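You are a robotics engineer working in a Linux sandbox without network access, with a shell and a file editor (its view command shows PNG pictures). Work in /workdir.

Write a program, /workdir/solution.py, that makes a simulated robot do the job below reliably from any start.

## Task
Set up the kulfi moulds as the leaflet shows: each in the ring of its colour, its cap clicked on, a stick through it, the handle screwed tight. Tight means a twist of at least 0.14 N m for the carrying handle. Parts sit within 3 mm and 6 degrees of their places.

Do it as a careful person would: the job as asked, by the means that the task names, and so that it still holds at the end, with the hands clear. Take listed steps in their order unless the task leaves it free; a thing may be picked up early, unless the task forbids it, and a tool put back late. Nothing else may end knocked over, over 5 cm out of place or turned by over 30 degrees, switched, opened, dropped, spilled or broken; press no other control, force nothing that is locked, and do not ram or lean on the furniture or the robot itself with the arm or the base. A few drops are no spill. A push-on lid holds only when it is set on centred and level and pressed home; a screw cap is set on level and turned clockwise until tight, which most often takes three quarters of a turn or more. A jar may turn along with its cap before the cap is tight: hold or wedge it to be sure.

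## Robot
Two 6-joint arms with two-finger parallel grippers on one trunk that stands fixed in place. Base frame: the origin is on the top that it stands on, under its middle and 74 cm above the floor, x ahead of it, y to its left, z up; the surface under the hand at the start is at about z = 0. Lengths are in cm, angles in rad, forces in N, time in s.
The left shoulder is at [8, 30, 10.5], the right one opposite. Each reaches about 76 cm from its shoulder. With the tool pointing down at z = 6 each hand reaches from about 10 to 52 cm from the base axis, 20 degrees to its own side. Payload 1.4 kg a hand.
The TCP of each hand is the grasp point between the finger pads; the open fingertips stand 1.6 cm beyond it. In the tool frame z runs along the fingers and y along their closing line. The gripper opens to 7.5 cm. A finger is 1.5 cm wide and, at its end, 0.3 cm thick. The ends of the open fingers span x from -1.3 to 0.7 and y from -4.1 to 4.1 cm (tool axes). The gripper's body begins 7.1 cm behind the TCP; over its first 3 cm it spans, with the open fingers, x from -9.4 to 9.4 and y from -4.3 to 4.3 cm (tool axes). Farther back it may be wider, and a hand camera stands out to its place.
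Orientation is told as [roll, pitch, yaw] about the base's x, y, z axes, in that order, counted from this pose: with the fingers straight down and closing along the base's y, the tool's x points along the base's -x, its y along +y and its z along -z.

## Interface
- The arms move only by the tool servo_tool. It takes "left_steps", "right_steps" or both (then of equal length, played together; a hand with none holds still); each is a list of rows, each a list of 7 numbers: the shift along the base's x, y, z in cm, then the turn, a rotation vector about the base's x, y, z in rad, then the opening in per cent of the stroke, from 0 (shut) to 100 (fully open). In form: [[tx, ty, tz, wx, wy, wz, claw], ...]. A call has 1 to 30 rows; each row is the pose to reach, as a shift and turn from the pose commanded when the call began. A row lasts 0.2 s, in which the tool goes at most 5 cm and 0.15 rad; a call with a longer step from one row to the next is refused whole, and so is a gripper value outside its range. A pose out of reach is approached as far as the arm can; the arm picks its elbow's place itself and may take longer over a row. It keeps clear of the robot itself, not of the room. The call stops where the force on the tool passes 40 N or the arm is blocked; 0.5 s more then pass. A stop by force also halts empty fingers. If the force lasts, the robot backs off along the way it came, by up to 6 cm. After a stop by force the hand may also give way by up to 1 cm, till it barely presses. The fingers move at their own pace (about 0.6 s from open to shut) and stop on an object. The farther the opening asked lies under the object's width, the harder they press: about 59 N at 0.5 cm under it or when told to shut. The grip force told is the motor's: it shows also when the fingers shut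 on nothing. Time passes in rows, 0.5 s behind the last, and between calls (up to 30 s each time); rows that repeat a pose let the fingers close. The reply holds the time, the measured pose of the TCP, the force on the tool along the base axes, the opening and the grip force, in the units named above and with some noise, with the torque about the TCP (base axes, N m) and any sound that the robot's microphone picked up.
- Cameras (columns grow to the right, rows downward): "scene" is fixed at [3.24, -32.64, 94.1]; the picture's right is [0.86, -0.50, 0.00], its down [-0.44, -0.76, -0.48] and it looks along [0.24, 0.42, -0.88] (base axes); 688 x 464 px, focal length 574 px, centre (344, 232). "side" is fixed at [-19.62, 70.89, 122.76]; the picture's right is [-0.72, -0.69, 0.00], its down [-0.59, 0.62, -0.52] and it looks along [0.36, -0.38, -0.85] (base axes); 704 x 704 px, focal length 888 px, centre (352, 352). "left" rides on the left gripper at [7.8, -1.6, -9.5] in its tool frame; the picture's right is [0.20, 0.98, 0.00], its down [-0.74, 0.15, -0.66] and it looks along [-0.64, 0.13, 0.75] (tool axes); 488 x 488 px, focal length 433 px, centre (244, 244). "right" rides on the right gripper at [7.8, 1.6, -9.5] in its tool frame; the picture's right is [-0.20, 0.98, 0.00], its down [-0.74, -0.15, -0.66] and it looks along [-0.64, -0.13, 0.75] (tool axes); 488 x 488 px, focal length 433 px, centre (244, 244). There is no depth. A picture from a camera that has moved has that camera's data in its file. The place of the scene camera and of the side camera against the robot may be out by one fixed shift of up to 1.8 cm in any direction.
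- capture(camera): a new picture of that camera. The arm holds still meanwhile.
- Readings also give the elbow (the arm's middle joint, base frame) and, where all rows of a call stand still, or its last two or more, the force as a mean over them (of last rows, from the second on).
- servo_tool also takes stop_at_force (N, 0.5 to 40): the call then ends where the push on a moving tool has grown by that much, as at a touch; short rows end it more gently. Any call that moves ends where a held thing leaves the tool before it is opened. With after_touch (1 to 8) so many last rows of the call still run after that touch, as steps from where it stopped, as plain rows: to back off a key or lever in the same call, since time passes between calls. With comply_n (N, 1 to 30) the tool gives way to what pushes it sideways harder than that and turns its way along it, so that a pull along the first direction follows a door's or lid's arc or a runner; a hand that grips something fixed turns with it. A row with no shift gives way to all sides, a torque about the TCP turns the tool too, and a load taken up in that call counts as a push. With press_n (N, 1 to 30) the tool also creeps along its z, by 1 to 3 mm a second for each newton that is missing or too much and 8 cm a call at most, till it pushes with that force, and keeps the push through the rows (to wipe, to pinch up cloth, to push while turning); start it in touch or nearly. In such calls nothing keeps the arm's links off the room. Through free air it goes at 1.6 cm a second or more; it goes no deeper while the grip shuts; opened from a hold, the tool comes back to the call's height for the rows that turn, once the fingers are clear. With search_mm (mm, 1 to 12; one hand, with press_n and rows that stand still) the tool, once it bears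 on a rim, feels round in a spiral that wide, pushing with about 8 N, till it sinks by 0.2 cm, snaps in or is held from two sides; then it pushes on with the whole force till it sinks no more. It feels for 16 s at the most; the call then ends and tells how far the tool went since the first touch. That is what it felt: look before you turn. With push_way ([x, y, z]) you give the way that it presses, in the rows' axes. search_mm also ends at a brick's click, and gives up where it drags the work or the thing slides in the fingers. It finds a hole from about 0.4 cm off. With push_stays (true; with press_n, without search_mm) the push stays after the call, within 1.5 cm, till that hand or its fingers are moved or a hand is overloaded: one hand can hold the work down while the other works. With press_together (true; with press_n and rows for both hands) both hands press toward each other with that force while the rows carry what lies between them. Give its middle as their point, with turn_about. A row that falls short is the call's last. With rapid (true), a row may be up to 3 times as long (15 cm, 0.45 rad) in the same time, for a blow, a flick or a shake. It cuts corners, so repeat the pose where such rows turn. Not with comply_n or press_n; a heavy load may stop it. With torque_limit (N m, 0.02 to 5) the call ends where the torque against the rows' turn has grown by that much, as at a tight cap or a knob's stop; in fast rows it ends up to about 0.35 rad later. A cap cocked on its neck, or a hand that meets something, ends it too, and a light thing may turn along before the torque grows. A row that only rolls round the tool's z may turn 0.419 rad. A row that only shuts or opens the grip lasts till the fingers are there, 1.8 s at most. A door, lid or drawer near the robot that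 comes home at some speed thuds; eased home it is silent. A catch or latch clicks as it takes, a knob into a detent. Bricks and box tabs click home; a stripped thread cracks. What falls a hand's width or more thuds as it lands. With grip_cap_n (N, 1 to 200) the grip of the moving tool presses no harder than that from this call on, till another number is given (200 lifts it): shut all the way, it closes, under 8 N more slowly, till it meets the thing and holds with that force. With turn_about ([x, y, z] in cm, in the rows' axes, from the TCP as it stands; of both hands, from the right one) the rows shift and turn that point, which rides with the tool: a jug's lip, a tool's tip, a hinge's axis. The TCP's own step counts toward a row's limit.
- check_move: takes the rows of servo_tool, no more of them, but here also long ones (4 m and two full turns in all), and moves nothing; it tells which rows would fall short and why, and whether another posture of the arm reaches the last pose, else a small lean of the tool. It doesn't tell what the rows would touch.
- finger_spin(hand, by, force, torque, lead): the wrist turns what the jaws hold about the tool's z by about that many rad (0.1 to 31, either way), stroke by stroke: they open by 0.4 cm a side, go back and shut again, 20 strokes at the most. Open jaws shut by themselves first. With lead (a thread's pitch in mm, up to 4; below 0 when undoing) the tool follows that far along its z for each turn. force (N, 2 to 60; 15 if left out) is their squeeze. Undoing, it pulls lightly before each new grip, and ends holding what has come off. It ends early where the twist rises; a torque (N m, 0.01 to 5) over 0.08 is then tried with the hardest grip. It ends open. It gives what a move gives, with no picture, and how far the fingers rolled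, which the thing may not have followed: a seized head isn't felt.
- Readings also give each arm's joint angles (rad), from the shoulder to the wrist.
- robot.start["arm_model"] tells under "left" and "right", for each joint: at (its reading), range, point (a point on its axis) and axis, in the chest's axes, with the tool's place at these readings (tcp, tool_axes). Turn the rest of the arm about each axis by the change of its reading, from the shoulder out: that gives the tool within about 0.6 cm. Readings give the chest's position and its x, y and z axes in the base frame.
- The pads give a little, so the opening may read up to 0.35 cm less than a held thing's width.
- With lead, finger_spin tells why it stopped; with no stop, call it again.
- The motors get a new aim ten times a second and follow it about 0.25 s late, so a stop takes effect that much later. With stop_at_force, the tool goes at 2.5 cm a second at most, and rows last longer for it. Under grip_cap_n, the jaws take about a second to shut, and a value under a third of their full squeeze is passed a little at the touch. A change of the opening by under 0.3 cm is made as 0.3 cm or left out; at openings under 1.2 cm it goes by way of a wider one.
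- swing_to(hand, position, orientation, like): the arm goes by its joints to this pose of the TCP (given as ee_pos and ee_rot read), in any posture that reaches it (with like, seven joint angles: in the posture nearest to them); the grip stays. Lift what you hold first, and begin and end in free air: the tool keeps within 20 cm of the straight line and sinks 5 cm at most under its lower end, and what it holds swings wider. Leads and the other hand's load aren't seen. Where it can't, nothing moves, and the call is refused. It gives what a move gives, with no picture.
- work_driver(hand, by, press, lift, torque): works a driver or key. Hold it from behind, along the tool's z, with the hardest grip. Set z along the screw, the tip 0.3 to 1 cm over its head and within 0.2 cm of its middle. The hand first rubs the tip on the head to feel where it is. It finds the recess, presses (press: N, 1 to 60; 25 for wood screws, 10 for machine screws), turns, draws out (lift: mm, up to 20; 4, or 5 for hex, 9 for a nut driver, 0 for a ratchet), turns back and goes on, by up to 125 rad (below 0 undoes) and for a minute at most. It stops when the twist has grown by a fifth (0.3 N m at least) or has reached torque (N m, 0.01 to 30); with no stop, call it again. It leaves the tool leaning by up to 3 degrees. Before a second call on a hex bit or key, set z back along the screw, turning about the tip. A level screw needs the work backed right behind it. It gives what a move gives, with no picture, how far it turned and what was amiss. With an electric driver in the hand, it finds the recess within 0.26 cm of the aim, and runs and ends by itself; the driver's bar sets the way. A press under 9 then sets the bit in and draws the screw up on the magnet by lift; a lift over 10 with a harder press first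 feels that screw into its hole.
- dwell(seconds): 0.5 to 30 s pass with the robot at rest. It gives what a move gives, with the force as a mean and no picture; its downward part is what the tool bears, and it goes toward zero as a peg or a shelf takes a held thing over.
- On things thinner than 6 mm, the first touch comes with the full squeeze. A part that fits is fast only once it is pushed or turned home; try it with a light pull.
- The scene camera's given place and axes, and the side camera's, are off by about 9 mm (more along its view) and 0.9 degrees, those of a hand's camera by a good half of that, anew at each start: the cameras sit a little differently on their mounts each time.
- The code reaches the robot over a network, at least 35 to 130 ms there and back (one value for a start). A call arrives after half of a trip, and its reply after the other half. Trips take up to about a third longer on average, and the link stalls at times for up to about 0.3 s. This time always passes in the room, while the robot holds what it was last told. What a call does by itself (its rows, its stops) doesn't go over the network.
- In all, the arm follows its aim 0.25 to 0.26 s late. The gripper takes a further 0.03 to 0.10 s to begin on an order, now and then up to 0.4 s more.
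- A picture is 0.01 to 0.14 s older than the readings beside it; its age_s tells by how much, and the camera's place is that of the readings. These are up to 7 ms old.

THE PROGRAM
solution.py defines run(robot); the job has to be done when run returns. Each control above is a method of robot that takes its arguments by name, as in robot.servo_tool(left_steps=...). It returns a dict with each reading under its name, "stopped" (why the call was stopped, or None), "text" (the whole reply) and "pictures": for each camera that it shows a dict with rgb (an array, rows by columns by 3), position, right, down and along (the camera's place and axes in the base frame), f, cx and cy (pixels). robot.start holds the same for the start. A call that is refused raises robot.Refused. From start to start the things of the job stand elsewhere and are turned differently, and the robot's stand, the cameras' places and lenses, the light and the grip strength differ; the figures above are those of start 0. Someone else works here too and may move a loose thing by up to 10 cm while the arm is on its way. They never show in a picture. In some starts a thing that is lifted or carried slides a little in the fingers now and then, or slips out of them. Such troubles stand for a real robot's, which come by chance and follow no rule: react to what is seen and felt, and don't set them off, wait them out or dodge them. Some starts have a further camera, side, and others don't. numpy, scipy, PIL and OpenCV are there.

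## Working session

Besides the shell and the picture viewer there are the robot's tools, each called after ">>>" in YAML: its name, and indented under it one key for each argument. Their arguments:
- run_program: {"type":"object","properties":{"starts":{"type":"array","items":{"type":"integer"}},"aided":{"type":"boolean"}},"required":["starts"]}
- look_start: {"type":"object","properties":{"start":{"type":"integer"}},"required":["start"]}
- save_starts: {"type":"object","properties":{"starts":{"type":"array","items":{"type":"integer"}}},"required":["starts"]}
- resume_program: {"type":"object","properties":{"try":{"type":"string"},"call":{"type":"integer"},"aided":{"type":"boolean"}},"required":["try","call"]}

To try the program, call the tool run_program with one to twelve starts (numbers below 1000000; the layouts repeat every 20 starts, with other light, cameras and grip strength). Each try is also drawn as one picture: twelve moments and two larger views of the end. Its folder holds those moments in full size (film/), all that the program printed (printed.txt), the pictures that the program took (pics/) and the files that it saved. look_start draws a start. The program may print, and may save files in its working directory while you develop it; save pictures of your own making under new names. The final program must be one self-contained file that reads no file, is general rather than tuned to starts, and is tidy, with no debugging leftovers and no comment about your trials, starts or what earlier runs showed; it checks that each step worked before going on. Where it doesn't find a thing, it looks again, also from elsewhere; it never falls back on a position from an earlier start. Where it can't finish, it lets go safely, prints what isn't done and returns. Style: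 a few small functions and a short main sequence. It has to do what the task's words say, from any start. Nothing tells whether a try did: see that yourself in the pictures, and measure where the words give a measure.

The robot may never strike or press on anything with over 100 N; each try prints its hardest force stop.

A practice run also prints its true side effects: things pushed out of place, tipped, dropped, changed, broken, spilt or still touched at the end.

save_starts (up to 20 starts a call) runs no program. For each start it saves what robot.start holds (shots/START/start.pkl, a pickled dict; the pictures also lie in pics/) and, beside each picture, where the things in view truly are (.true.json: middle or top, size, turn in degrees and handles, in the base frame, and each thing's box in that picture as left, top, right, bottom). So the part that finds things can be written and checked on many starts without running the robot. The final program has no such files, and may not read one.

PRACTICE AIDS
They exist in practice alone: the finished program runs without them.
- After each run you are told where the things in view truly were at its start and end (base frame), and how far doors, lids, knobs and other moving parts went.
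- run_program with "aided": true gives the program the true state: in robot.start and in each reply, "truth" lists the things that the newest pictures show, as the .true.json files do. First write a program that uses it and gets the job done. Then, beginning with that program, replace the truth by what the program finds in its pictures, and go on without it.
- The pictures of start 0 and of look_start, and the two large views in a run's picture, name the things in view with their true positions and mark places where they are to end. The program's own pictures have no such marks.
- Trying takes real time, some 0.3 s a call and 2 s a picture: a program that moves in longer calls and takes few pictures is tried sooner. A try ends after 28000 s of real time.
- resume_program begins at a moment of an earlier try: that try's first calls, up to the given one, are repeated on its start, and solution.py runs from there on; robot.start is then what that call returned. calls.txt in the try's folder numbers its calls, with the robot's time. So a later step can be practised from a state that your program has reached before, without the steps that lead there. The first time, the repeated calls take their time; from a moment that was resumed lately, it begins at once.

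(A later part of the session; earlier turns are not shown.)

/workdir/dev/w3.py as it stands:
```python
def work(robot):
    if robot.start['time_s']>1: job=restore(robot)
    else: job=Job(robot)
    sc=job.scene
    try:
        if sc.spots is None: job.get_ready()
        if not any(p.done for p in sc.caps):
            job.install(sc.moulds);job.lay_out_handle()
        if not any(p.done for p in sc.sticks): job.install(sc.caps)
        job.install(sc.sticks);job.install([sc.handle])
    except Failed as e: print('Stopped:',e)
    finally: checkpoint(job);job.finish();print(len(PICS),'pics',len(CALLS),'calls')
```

```bash
cd /workdir && wc -l src/*.py dev/w2.py dev/w3.py dev/xq.py && cat src/10_geometry.py src/20_arm.py
```

```text
   152 src/10_geometry.py
   136 src/20_arm.py
   113 src/30_room.py
   242 src/40_vision.py
    79 src/45_eyes.py
   118 src/50_things.py
   241 src/60_scene.py
   112 src/70_plan.py
   227 src/80_look.py
   399 src/85_job.py
    77 dev/w2.py
    12 dev/w3.py
    55 dev/xq.py
  1963 total
"""Sets up the kulfi moulds: moulds into their rings, caps on, sticks in, handle screwed tight.

Lengths are in cm and angles in rad. A pose is a 4 x 4 matrix in the base frame.
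"""
import copy
from contextlib import suppress

import cv2
import numpy as np
from scipy.spatial.transform import Rotation

UP = np.array([0.0, 0.0, 1.0])
DEG = np.pi / 180


# ---------------------------------------------------------------- geometry

def unit(v):
    return v / np.maximum(np.linalg.norm(v, axis=-1, keepdims=True), 1e-12)


def grid(*axes):
    return np.stack(np.meshgrid(*axes, indexing="ij"), -1).reshape(-1, len(axes))


def shift(p):
    p = np.asarray(p, float)
    pose = np.tile(np.eye(4), p.shape[:-1] + (1, 1))
    pose[..., :3, 3] = p
    return pose


def turn(axis, angle):
    """Rotation about the x (0), y (1) or z (2) axis."""
    angle = np.asarray(angle, float)
    i, j = (axis + 1) % 3, (axis + 2) % 3
    pose = np.tile(np.eye(4), angle.shape + (1, 1))
    pose[..., i, i] = pose[..., j, j] = np.cos(angle)
    pose[..., j, i], pose[..., i, j] = np.sin(angle), -np.sin(angle)
    return pose


def twist(x):
    """The pose that a shift and a rotation vector make."""
    pose = np.eye(4)
    pose[:3, :3], pose[:3, 3] = cv2.Rodrigues(np.array(x[3:6], float))[0], x[:3]
    return pose


def rotvec(pose):
    return Rotation.from_matrix(pose[..., :3, :3].reshape(-1, 3, 3)).as_rotvec().reshape(pose.shape[:-2] + (3,))


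def pos(pose):
    return pose[..., :3, 3]


def apply(pose, points):
    return points @ np.swapaxes(pose[..., :3, :3], -1, -2) + pos(pose)[..., None, :]


def inv(pose):
    return np.linalg.inv(pose)


def nudged(pose, x):
    """The pose, shifted along and turned about the base's axes at its own origin."""
    return shift(pos(pose)) @ twist(x) @ shift(-pos(pose)) @ pose


def difference(a, b):
    """The shift and turn from pose b to pose a."""
    return np.concatenate([pos(a) - pos(b), rotvec(a @ inv(b))], -1)


def standing(p, axis=UP):
    """The pose at p whose z points along axis."""
    normal = np.cross(UP, axis)
    return twist([*p, *(unit(normal + [1e-9, 0, 0]) * np.arctan2(np.linalg.norm(normal), axis[2]))])


def level(pose):
    """The pose on the table top that has the same place and heading."""
    return shift(pos(pose) * [1, 1, 0]) @ turn(2, np.arctan2(pose[1, 0], pose[0, 0]))


def hand_pose(heading, tilt):
    """Tool axes with the camera behind the fingers, which point down and by tilt along the heading."""
    return turn(2, heading) @ turn(1, np.pi - np.asarray(tilt))


def between(a, b, shares):
    """Poses on the straight line from a to b."""
    w = rotvec(b @ inv(a))
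    poses = np.array([twist([0, 0, 0, *(w * s)]) @ a for s in shares])
    poses[:, :3, 3] = pos(a) + np.outer(shares, pos(b) - pos(a))
    return poses


# ---------------------------------------------------------------- kinematics

BASES = {"left": shift([6, 30, 10.5]), "right": shift([6, -30, 10.5])}
LOWER = np.array([-2.58, -1.53, 0.035, -1.535, -1.535, -2.059])
UPPER = np.array([2.58, 2.059, 3.054, 1.535, 1.535, 2.059])
UPPER_ARM, FOREARM, WRIST, HAND = 26.4, np.array([24.5, 0, 6.0]), 7.4, np.array([4.4, 0, 16.63])


def links(base, q):
    """Frames of the shoulder, elbow, wrist pitch joint, wrist centre and tool."""
    shoulder = base @ turn(2, q[..., 0]) @ shift([2, 0, 0]) @ turn(1, q[..., 1])
    elbow = shoulder @ shift(UPPER_ARM * UP) @ turn(1, q[..., 2] - np.pi / 2)
    pitch = elbow @ shift(FOREARM) @ turn(1, q[..., 3])
    wrist = pitch @ shift([WRIST, 0, 0])
    tool = wrist @ turn(2, q[..., 4]) @ turn(1, np.pi / 2) @ turn(2, q[..., 5]) @ shift(HAND)
    return shoulder, elbow, pitch, wrist, tool


def forward(base, q):
    return links(base, q)[-1]


def inverse(base, pose):
    """Joint angles for tool poses; they lie outside the limits where a pose is out of reach."""
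    pose = inv(base) @ pose
    x, z, w = pose[..., :3, 0], pose[..., :3, 2], pos(pose @ shift(-HAND))
    azimuth = np.arctan2(w[..., 1], w[..., 0])
    out = turn(2, azimuth)[..., :3, 0]
    pitch = np.arctan2(-z[..., 2], (z * out).sum(-1))
    yaw = np.arcsin(np.clip((z * np.cross(UP, out)).sum(-1), -1, 1))
    r = np.hypot(w[..., 0], w[..., 1]) - 2 - WRIST * np.cos(pitch)
    h = w[..., 2] + WRIST * np.sin(pitch)
    d = np.hypot(r, h)
    lean = np.arctan2(r, h) - np.arccos(np.clip((UPPER_ARM**2 + d**2 - FOREARM @ FOREARM) / (2 * UPPER_ARM * d), -1, 1))
    fore = np.arctan2(UPPER_ARM * np.cos(lean) - h, r - UPPER_ARM * np.sin(lean)) + np.arctan2(FOREARM[2], FOREARM[0])
    elbow = np.where(d < UPPER_ARM + np.linalg.norm(FOREARM) - 0.5, fore - lean + np.pi / 2, -1.0)
    back = -np.sin(pitch)[..., None] * out - np.cos(pitch)[..., None] * UP
    roll = np.arctan2((np.cross(back, x) * z).sum(-1), (back * x).sum(-1))
    return np.stack([azimuth, lean, elbow, pitch - fore, yaw, roll], -1)


def droop(q):
    """How far gravity takes the joints beyond their readings, through the play of their gears."""
    fore = q[..., 1] + q[..., 2] - np.pi / 2
    pitch = fore + q[..., 3]
    wrist = np.cos(pitch) * (1.02 + 0.67 * np.cos(q[..., 4]))
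    shoulder = 7.36 * np.sin(q[..., 1]) + 4.73 * np.cos(fore - 0.28) + wrist
    side = -0.67 * np.sin(pitch) * np.sin(q[..., 4])
    return np.stack([0 * side, 0.4 * np.tanh(shoulder / 0.4), 0 * side, 0.25 * np.tanh(wrist / 0.15), 0.27 * np.tanh(side / 0.06), 0 * side], -1) * DEG


def joint_room(q):
    return np.minimum(q - LOWER, UPPER - q).min(-1)


# ---------------------------------------------------------------- arms

FRICTION = np.array([3, 10, 12, 12, 9, 8]) * 1e-3      # how far each joint stops short of its command
STIFFNESS = np.array([80, 80, 80, 10, 10, 10]) * 100   # N cm / rad
WRIST_LEAD = np.array([0, 0, 0, 0.55, 0.55, 0.55])     # rows by which the slower joints are led
FULL_OPENING = 7.5


def eased(n):
    shares = np.arange(1, n + 1) / n
    return shares - np.sin(2 * np.pi * shares) / 9


class Failed(Exception):
    """A step did not work."""


class Arm:
    """One arm. Joint angles are as the motors read them; poses are true ones, by the calibrated base and joint offsets."""

    def __init__(self, robot, side):
        self.robot, self.side = robot, side
        self.nominal = self.base = BASES[side]
        self.offset = np.zeros(6)
        self.opening, self.snapped = FULL_OPENING, False
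        self.note(robot.start)
        self.aim = self.q

    def note(self, reply):
        side = self.side
        pose = shift(reply[side + "_ee_pos"])
        pose[:3, :3] = Rotation.from_euler("xyz", reply[side + "_ee_rot"]).as_matrix()
        self.q = inverse(self.nominal, pose @ turn(1, np.pi))
        self.width = reply[side + "_grip_width"]
        self.force = np.array(reply[side + "_force"])
        self.snapped |= "snap" in reply.get("text", "")
        self.reply = reply

    def links(self, q):
        return links(self.base, q + self.offset + droop(q))

    def forward(self, q):
        return self.links(q)[-1]

    def inverse(self, pose):
        q = inverse(self.base, pose) - self.offset
        return q - droop(q - droop(q))

    @property
    def pose(self):
        return self.forward(self.q)

    def jacobian(self, point):
        """Shift of a point that rides with the tool, and turn of the tool, for each joint."""
        return difference(self.forward(self.q + 1e-5 * np.eye(6)) @ shift(point), self.pose @ shift(point)).T / 1e-5

    def send(self, commands, **options):
        """Plays commanded joint angles as rows, in as many calls as it takes. Tells whether a torque limit ended them."""
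        poses = [forward(self.nominal, self.aim)]
        for pose in forward(self.nominal, np.array(commands)):
            n = int(max(np.linalg.norm(pos(pose) - pos(poses[-1])) / 4.9, np.linalg.norm(rotvec(pose @ inv(poses[-1]))) / 0.147)) + 1
            poses.extend(between(poses[-1], pose, np.arange(1, n + 1) / n))
        for first in range(0, len(poses) - 1, 30):
            part = np.array(poses[first + 1:first + 31])
            rows = np.c_[difference(part, poses[first]), np.full(len(part), 100 * self.opening / FULL_OPENING)].tolist()
            try:
                self.note(self.robot.servo_tool(**{self.side + "_steps": rows}, **options))
            except self.robot.Refused as refusal:
                raise Failed(f"a move was refused: {refusal}")
            stop, self.aim = self.reply["stopped"], self.q
            if stop and "torque grew" in stop:
                return True
            if stop or np.linalg.norm(pos(forward(self.nominal, self.q) - part[-1])) > 2.5 and "reach" in self.reply["text"]:
                raise Failed(f"the {self.side} arm was stopped: {stop or 'out of reach'}")
        self.aim = commands[-1]
        return False

    def follow(self, path, rest=1, **options):
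        """Moves through joint angles, one set a row, making up for friction and for the slow wrist."""
        path = np.vstack([self.q, np.clip(path, LOWER, UPPER), np.clip(path[-1], LOWER, UPPER)])
        held, slack, commands = self.q, np.clip(self.aim - self.q, -2.5 * FRICTION, 2.5 * FRICTION), []
        for before, now, after in zip(path, path[1:], path[2:]):
            way, moves = np.sign(now - held), abs(now - held) > 1e-3
            slack = np.where(moves, way * np.maximum(way * slack, FRICTION), slack)
            held = np.where(moves, now, held)
            commands.append(held + slack + WRIST_LEAD * (after - before) / 2 * (len(path) > 3))
        commands += [held + slack] * rest
        return self.send(np.clip(commands, LOWER - 0.02, UPPER + 0.02), **options)

    def swing(self, stops):
        """Moves through free air from one set of joint angles to the next."""
        path = []
        for a, b in zip([self.q] + stops, stops):
            poses = self.forward(a + np.outer(np.linspace(0, 1, 9), b - a))
            steps = difference(poses[1:], poses[:-1])
            rows = np.maximum(np.linalg.norm(steps[:, :3], axis=1) / 2.9, np.linalg.norm(steps[:, 3:], axis=1) / 0.085).sum()
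            path.extend(a + np.outer(eased(int(max(rows, abs(b - a).max() / 0.12)) + 1), b - a))
        self.follow(np.array(path))
        self.aim = self.q + np.clip(self.aim - self.q, -2.5 * FRICTION, 2.5 * FRICTION)

    def line(self, goal, step=3.0, rest=1):
        """Moves the tool straight to goal, easing in and out; a joint at its limit stays there."""
        way = difference(goal, self.pose)
        n = int(max(np.linalg.norm(way[:3]) / step, np.linalg.norm(way[3:]) / 0.09)) + 1
        path = self.inverse(between(self.pose, goal, eased(n)))
        if joint_room(path).min() < -0.25:
            raise Failed("a straight move leaves the arm's reach")
        self.follow(path, rest)

    def settle(self, goal, point=(0, 0, 0), within=0.08, height=0.25):
        """Brings a point that rides with the tool to where goal has it; the wrist makes the last millimetres."""
        for _ in range(5):
            miss = difference(goal @ shift(point), self.pose @ shift(point))
            if np.hypot(*miss[:2]) > 0.6 or abs(miss[2]) > height or np.linalg.norm(miss[3:]) > 2.5 * DEG:
                self.line(goal, 0.6, rest=0)
            elif np.hypot(*miss[:2]) > within:
                weights = np.array([1, 1, 0.1, 2, 2, 2])
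                change = np.linalg.lstsq(weights[:, None] * self.jacobian(point)[:, 3:], weights * miss, rcond=None)[0]
                self.follow(np.array([self.q + np.r_[0, 0, 0, change]]))
            else:
                return

    def press(self, force, point=(0, 0, 0), rows=4):
        """Bears down through a point that rides with the tool, by leading the soft joints."""
        bend = self.jacobian(point)[2] * -force / STIFFNESS
        self.send(self.aim + np.outer(np.arange(1, rows + 1) / rows, bend))

    def relax(self):
        """Stops pressing on whatever the tool bears on."""
        self.send([self.q + np.clip(self.aim - self.q, -FRICTION, FRICTION) / 2])

    def grip(self, opening, force=None):
        self.opening = opening
        self.send([self.aim], **({"grip_cap_n": force} if force else {}))
```

```bash
cd /workdir && cat src/85_job.py
```

```text
# ---------------------------------------------------------------- handling parts

KNOB, PITCH = 11, 0.125 / (2 * np.pi)     # the height of the handle's knob, and how far its thread advances for each rad


class Job(Watcher):
    def spot(self, hand, part, slack):
        """Notes exactly where a part is, looking round it if it has been moved."""
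        view = self.look(hand)
        for _ in range(2):
            clear = next(self.scene.unhidden([view], apply(part.pose, part.shown.core)[1], *self.scene.stack(part)))
            loose = 0.015 if part.pose[2, 2] > 0.999 else 0.06
            fit = look_closely(part.shown, part.shade, part.pose, [clear], np.array([slack, slack, 0.6 * slack, loose, loose, 0.1]))
            if fit.support > 0.55 and fit.filled > 0.3 and fit.seen > 20:
                part.pose = fit.pose
                return
            fit = self.scene.search(part, Overhead([view], part.middle - 16, part.middle + 16))
            if fit is None or fit.merit < 0.35:
                break
            part.pose = fit.pose
        part.pose = None
        raise Failed(f"the {part} isn't where it was")

    def take(self, move, lift):
        hand, part = move.hand, move.part
        hand.opening = part.opening
        for _ in range(4):
            self.travel(hand, hand.inverse(shift(part.approach(move.tool)) @ move.tool))
            self.spot(hand, part, 0.7)
            move = Move(self, [hand], part, move.goal)
            if move.cost == np.inf:
                raise Failed(f"the {part} can't be taken as planned")
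            if np.linalg.norm(difference(shift(part.approach(move.tool)) @ move.tool, hand.pose) * [1, 1, 1, 6, 6, 6]) < 2:
                break
        grip = inv(part.pose) @ move.tool
        hand.line(shift(0.55 * part.approach(move.tool)) @ move.tool, 1.0)
        self.spot(hand, part, 0.3)
        tool = part.pose @ grip
        if np.linalg.norm(pos(tool) - pos(move.tool)) > 1.5:
            raise Failed(f"the {part} has moved")
        hand.line(tool, 0.6)
        hand.settle(tool, within=0.15, height=0.2)
        hand.grip(0, part.force)
        hand.part, hand.held = part, clamped(inv(hand.pose) @ part.pose)
        hand.check_grip()
        hand.line(shift(lift * UP) @ hand.pose, 1.0)

    def hover(self, hand, goal, depth):
        """The tool pose at which the held part best waits over its goal."""
        tools, costs = rate_puts(self.room(hand, hand.part), hand.part, inv(hand.held)[None], goal, depth)
        if costs.min() == np.inf:
            raise Failed(f"the {hand.part} can't be put there as it is held")
        costs += np.tanh(4 * np.linalg.norm(tools[..., :3, 1] - hand.pose[:3, 1], axis=-1))
        return shift((depth + HOVER) * UP) @ tools[0, costs.argmin()]

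    def sight_load(self, hand, *views):
        """Notes how the part sits in the hand, by some views of it. Tells whether they show it."""
        part, views = hand.part, [copy.copy(view) for view in views]
        for view in views:
            view.pose = inv(hand.pose) @ view.pose
        slack = np.array([0.8, 0.12, 0.5, 0.012, 0.12, 0.012])
        if part.thin:
            slack = slack * ([0.3, 1, 0.3, 1, 0.3, 1] if len(views) == 1 else [1.4, 6 if part.shape is HANDLE else 1, 1.5, 1, 1, 1])
        fit = look_closely(part.shape, part.shade, hand.held, views, slack)
        if fit.support > 0.45:
            hand.held = fit.pose
        return fit.support > 0.45

    def sight_seat(self, view, part, slack, note=True):
        """The frame, at table height, on whose axis a part belongs; None if the view doesn't show it."""
        scene, slack = self.scene, np.array([slack, slack, 0.6 * slack, 0.015, 0.015, slack / 12])
        for hand in self.hands:
            view = view.without([solid.corners for solid in hand.part.shape.solids(hand.pose @ hand.held)] if hand.part else [])
        under = {Cap: scene.moulds, Stick: scene.caps}.get(type(part))
        if under is None:
            fit = scene.fit_stand(view, scene.stand, slack)
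            if fit.support > 0.5 and fit.seen > 40:
                if note:
                    scene.move_stand(fit.pose)
                return fit.pose @ inv(scene.stand) @ scene.home(part.ring, 0)
        else:
            under = under[part.ring]
            clear = next(scene.unhidden([view], apply(under.pose, under.top.core)[1], part, *scene.stack(under)))
            fit = look_closely(under.top, under.shade, under.pose, [clear], slack)
            if fit.support > 0.55 and fit.seen > 30:
                if note:
                    under.pose = fit.pose
                return fit.pose @ shift(-under.rest * UP)
        return None

    def find_seat(self, hand):
        """Carries the held part to where its seat is in sight, and finds the stand anew if it has been moved."""
        part, scene = hand.part, self.scene
        for _ in range(3):
            hover = self.hover(hand, scene.home(part.ring, part.seat), part.entry - part.seat)
            self.travel(hand, self.vantage(hand, hover, pos(scene.home(part.ring, part.entry))))
            hand.check_grip()
            view = self.look(hand)
            self.sight_load(hand, view)
            seat = self.sight_seat(view, part, 0.7)
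            if seat is not None:
                return seat
            self.locate_stand()
        raise Failed(f"the place for the {part} can't be made out")

    def side_view(self, hand, seat):
        """The other hand's view of the held part, set right by the seat in it."""
        part, view = hand.part, self.look(self.other(hand))
        there = self.sight_seat(view, part, 0.7, False)
        if there is None:
            raise Failed(f"the place for the {part} is out of sight")
        view.pose = shift(pos((seat - there) @ shift(part.entry * UP))) @ view.pose
        return next(self.scene.unhidden([view], pos(hand.pose @ hand.held) + UP, *self.scene.stack(part)))

    def measure(self, hand, seat, slack):
        """Looks at the held part and its seat together. Returns the seat's frame."""
        hand.check_grip()
        part = hand.part
        if part is self.scene.handle:
            first = self.side_view(hand, seat)
            self.watch(hand, pos(seat) + part.entry * UP, unit(pos(first.pose - seat) * [1, 1, 0]))
            self.sight_load(hand, first, self.side_view(hand, seat))
            return seat
        view = self.look(hand)
        if not part.thin:
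            self.sight_load(hand, view)
        here = self.sight_seat(view, part, slack)
        seat = seat if here is None else here
        if part.thin:
            self.sight_load(hand, view, self.side_view(hand, seat))
        return seat

    def line_up(self, hand, seat):
        """Holds the part just over its seat. Returns the seat's frame as seen from there."""
        part = hand.part
        for n in range(5):
            hand.settle(hand.holding(seat, part.entry + part.gap + 0.4 * part.thin * (n == 0)), pos(hand.held), within=0.05)
            seat = self.measure(hand, seat, 0.25 if n else 0.45)
            miss = inv(seat) @ hand.pose @ hand.held
            ev("miss", pos(miss), miss[:2, 2] / DEG)
            if np.hypot(*miss[:2, 3]) < part.play and miss[2, 2] > np.cos(2.5 * DEG):
                break
        return seat

    def enter(self, hand, seat, depth):
        """Lines the held part up and lowers it by depth into its seat, anew if it meets the rim. Returns the seat's frame."""
        part = hand.part
        for _ in range(4):
            seat = self.line_up(hand, seat)
            hand.settle(hand.holding(seat, part.entry + 0.3), pos(hand.held), within=0.05)
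            hand.line(hand.holding(seat, part.entry - depth), 0.25)
            ev("enter", pos(inv(seat) @ hand.pose @ hand.held), hand.force)
            if pos(inv(seat) @ hand.pose @ hand.held)[2] < part.entry - max(depth / 2, depth - 0.55):
                return seat
        raise Failed(f"the {part} doesn't go in")

    def let_go(self, hand):
        part = hand.part
        way = placed(part, hand.pose @ hand.held).approach(hand.pose)
        hand.relax()
        hand.grip(min(hand.width + 1.4, FULL_OPENING))
        hand.part = None
        hand.line(shift(way) @ hand.pose, 1.0)

    def set_down(self, hand, goal, depth=1.0):
        """Puts the held part on the table."""
        part = hand.part
        self.travel(hand, hand.inverse(self.hover(hand, goal, depth)))
        hand.check_grip()
        self.sight_load(hand, self.look(hand))
        hand.settle(shift(depth * UP) @ hand.holding(goal, 0), pos(hand.held), within=0.15)
        hand.line(shift(-0.15 * UP) @ hand.holding(goal, 0), 0.25)
        part.pose = goal
        self.let_go(hand)

    def seat_mould(self, hand, seat):
        seat = self.enter(hand, seat, 1.2)
        hand.line(hand.holding(seat, 2.0), 0.6)
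        hand.settle(hand.holding(seat, 1.6), pos(hand.held))
        hand.line(hand.holding(seat, Mould.seat), 0.25)

    def seat_cap(self, hand, seat):
        hand.snapped = False
        for _ in range(3):
            seat = self.enter(hand, seat, 0.6)
            for _ in range(8):
                hand.press(5, pos(hand.held))
                ev("press", pos(inv(seat) @ hand.pose @ hand.held), hand.force)
                if hand.snapped:
                    return
            hand.relax()
        raise Failed(f"the {hand.part} doesn't click")

    def seat_stick(self, hand, seat):
        seat = self.enter(hand, seat, 1.9)
        hand.line(hand.holding(seat, Stick.seat), 0.5)
        ev("stick", pos(inv(seat) @ hand.pose @ hand.held), hand.force)
        if pos(inv(seat) @ hand.pose @ hand.held)[2] > Stick.seat + 1:
            raise Failed("the stick is stuck")

    def seat_handle(self, hand, seat):
        handle = hand.part
        self.line_up(hand, seat)
        hand.settle(hand.holding(seat, handle.entry + 0.25), pos(hand.held), within=0.05)
        hand.line(hand.holding(seat, handle.seat), 0.2)
        for _ in range(2):
            hand.press(3, pos(hand.held))
        ev("handle", pos(inv(seat) @ hand.pose @ hand.held), hand.force)
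        if pos(inv(seat) @ hand.pose @ hand.held)[2] > handle.seat + 0.3:
            raise Failed("the handle doesn't go onto its stud")

    def stroke(self, hand):
        """The tool poses of the widest clockwise turn that the hand can give the handle as it holds it."""
        axis = pos(hand.pose @ hand.held @ shift(KNOB * UP))
        tools = shift(axis) @ headings(5, 65)[::-1] @ shift(-axis) @ hand.pose
        q, here = hand.inverse(tools), len(tools) // 2
        able = (joint_room(q) > 0.1) & (self.room(hand, hand.part).gaps(q, 4.5).min(-1) > 0.6)
        return tools[here - np.cumprod(able[here - 1::-1]).sum():here + 1 + np.cumprod(able[here + 1:]).sum()]

    def screw(self, hand):
        """Turns the handle stroke by stroke, until a fresh grip meets the tightening torque at once."""
        self.park(self.other(hand))
        tools, turned, snug = self.stroke(hand), 0, False
        while turned < 7 * 360 * DEG and len(tools) > 4:
            path, before = hand.inverse(shift(-min(PITCH * turned, 0.5) * UP) @ tools), hand.pose
            stopped = hand.follow(path[abs(path - hand.q).sum(1).argmin():], torque_limit=0.2)
            angle = -difference(hand.pose, before)[5]
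            ev("turn", round((turned + angle) / DEG), stopped, hand.reply[hand.side + "_wrist_torque"])
            if snug and stopped and angle < 20 * DEG:
                return self.wrench(hand)
            turned, snug = turned + max(angle, 20 * DEG), stopped
            hand.relax()
            hand.grip(4.4)
            hand.follow(path[abs(path - hand.q).sum(1).argmin()::-1])
            hand.settle(hand.forward(path[0]), within=0.15)
            hand.grip(0, Handle.force)
            hand.check_grip()
        raise Failed("the handle doesn't get tight")

    def wrench(self, hand):
        """Gives the snug handle a last, slow and firm twist."""
        axis = pos(hand.pose @ hand.held @ shift(KNOB * UP))
        r = hand.follow(hand.inverse(shift(axis) @ turn(2, -np.arange(1, 9) * 2 * DEG) @ shift(-axis) @ hand.pose), torque_limit=0.35)
        ev("wrench", r, hand.reply[hand.side + "_wrist_torque"])

    def lift_clear(self, hand):
        """Draws the held part up out of its seat."""
        hand.check_grip()
        hand.line(shift(max(hand.part.entry + HOVER - pos(hand.pose @ hand.held)[2], 0) * UP) @ hand.pose, 0.6)

    def bring_home(self, hand):
        """Puts the held part into its seat, in up to three goes."""
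        part = hand.part
        for last in (False, False, True):
            try:
                seat = self.find_seat(hand)
                self.travel(hand, hand.inverse(self.hover(hand, shift(pos(seat) + part.seat * UP), part.entry - part.seat)))
                if part.thin:
                    self.watch(hand, pos(seat) + (part.entry + 0.5) * UP, np.cross(UP, hand.pose[:3, 1]), 0.7 * UP)
                return {Mould: self.seat_mould, Cap: self.seat_cap, Stick: self.seat_stick, Handle: self.seat_handle}[type(part)](hand, seat)
            except Failed:
                if last:
                    raise
                self.lift_clear(hand)

    def carry_out(self, move):
        hand, part = move.hand, move.part
        self.take(move, part.lift)
        if move.goal is not None:
            return self.set_down(hand, move.goal)
        self.bring_home(hand)
        self.scene.note_home(part)
        if part is self.scene.handle:
            self.screw(hand)
        self.let_go(hand)

    def recover(self):
        """Puts back what a hand still holds, or lets go of it if it is home or there is no other way."""
        for hand in self.hands:
            part = hand.part
            if part is not None and not part.done:
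                with suppress(Failed):
                    self.lift_clear(hand)
                    self.set_down(hand, part.pose, part.lift - HOVER)
            if hand.part is not None:
                part.done, part.pose = False, None
                with suppress(Failed):
                    self.let_go(hand)

    def stand_views(self):
        """Views of the stand from above, each set right by the stand in it."""
        scene = self.scene
        for _ in range(2):
            views = []
            for view in self.scan(apply(scene.stand, RING_PLACES + 9 * UP), np.full(len(RING_PLACES), 2.2), 4):
                fit = scene.fit_stand(view, scene.stand)
                if fit.support > 0.5 and fit.seen > 150:
                    scene.move_stand(fit.pose)
                    view.pose = inv(fit.pose) @ view.pose
                    views.append(view)
            for view in views:
                view.pose = scene.stand @ view.pose
            if len(views) > 1:
                return views
            self.locate_stand()
        raise Failed("the stand can't be looked over")

    def inspect(self, parts):
        """Looks whether parts are home. Those that turn up elsewhere count as not done; returns those that lean."""
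        scene, views, leaning, missing = self.scene, self.stand_views(), [], []
        for part in parts:
            home, top = scene.home(part.ring, part.rest), shift(part.shape.length * UP)
            clear = list(scene.unhidden(views, apply(home, part.top.core)[1], *scene.stack(part)))
            fit = look_closely(part.top, part.shade, home, clear, np.array([0.8, 0.8, 0.3, 0.03, 0.03, 0.01]))
            ev("inspect", part, round(fit.support, 2), round(fit.filled, 2), pos(fit.pose @ top - home @ top))
            if fit.support < 0.45 or fit.filled < 0.3:
                missing.append(part)
            elif not part.thin:
                part.pose = fit.pose
                leaning += [part] * (np.linalg.norm(pos(fit.pose @ top - home @ top)[:2]) > 0.24).item()
        for part in missing:
            part.done, part.pose = False, None
        self.find(missing, [])
        for part in missing:
            if part.pose is None:
                scene.note_home(part)
        return leaning

    def straighten(self, part):
        """Lifts a leaning mould a little, by itself or by its cap, and sets it down upright."""
        move = Move(self, self.hands, part)
        if move.cost < np.inf:
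            hand, scene = move.hand, self.scene
            self.take(move, 0.4)
            fit = scene.fit_stand(self.look(hand), scene.stand, np.array([0.5, 0.5, 0.3, 0.015, 0.015, 0.04]))
            seat = (fit.pose @ inv(scene.stand) if fit.support > 0.5 else np.eye(4)) @ scene.home(part.ring, 0)
            hand.settle(hand.holding(seat, part.rest + 0.4), pos(hand.held), within=0.05)
            hand.line(hand.holding(seat, part.rest - 0.05), 0.2)
            self.let_go(hand)
            scene.note_home(part)

    def next_move(self, parts):
        """Plans for the parts that are not home yet, after finding those that are lost."""
        self.find([part for part in parts if part.pose is None], [])
        found = [part for part in parts if part.pose is not None]
        if not found:
            raise Failed(f"the {parts[0]} is nowhere to be seen")
        if isinstance(parts[0], Stick):
            self.share_rings(found)
        return next_move(self, found)

    def install(self, parts):
        """Takes parts home one by one and looks them over, going on after a mishap."""
        scene, rounds = self.scene, 0
        for _ in range(3 * len(parts) + 8):
            try:
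                checkpoint(self)
                left = [part for part in parts if not part.done]
                if left:
                    self.carry_out(self.next_move(left))
                    continue
                leaning, rounds = self.inspect(parts + [cap for cap in scene.caps if cap.done and cap not in parts]), rounds + 1
                if all(part.done for part in parts) and (not leaning or rounds > 2):
                    return
                for part in leaning:
                    self.straighten(part)
            except Failed as mishap:
                print("Trying again:", mishap)
                self.recover()
        if not all(part.done for part in parts):
            raise Failed(f"not every {type(parts[0]).__name__.lower()} could be put in its place")

    def lay_out_handle(self):
        """Moves the handle, if it lies where the full stand would be in the way of taking it."""
        try:
            checkpoint(self)
            move = self.next_move([self.scene.handle])
            if move.goal is not None:
                self.carry_out(move)
        except Failed:
            self.recover()

    def finish(self):
        """Lets go, gets the hands clear and tells what isn't done."""
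        self.recover()
        for hand in self.hands * 2:
            with suppress(Failed):
                self.park(hand)
        left = [str(part) for part in self.scene.parts if not part.done]
        print("Not done: " + ", ".join(left) if left else "The kulfi set is put together.")

    def share_rings(self, sticks):
        """Gives the sticks the free ring that lies farthest from the arm beside them."""
        free = set(range(len(COLOURS))) - {stick.ring for stick in self.scene.sticks if stick.done}
        for stick in sticks:
            base = min((pos(hand.base) for hand in self.hands), key=lambda base: np.linalg.norm(base - stick.middle))
            stick.ring = max(free, key=lambda ring: np.linalg.norm(pos(self.scene.home(ring, 0)) - base))
```

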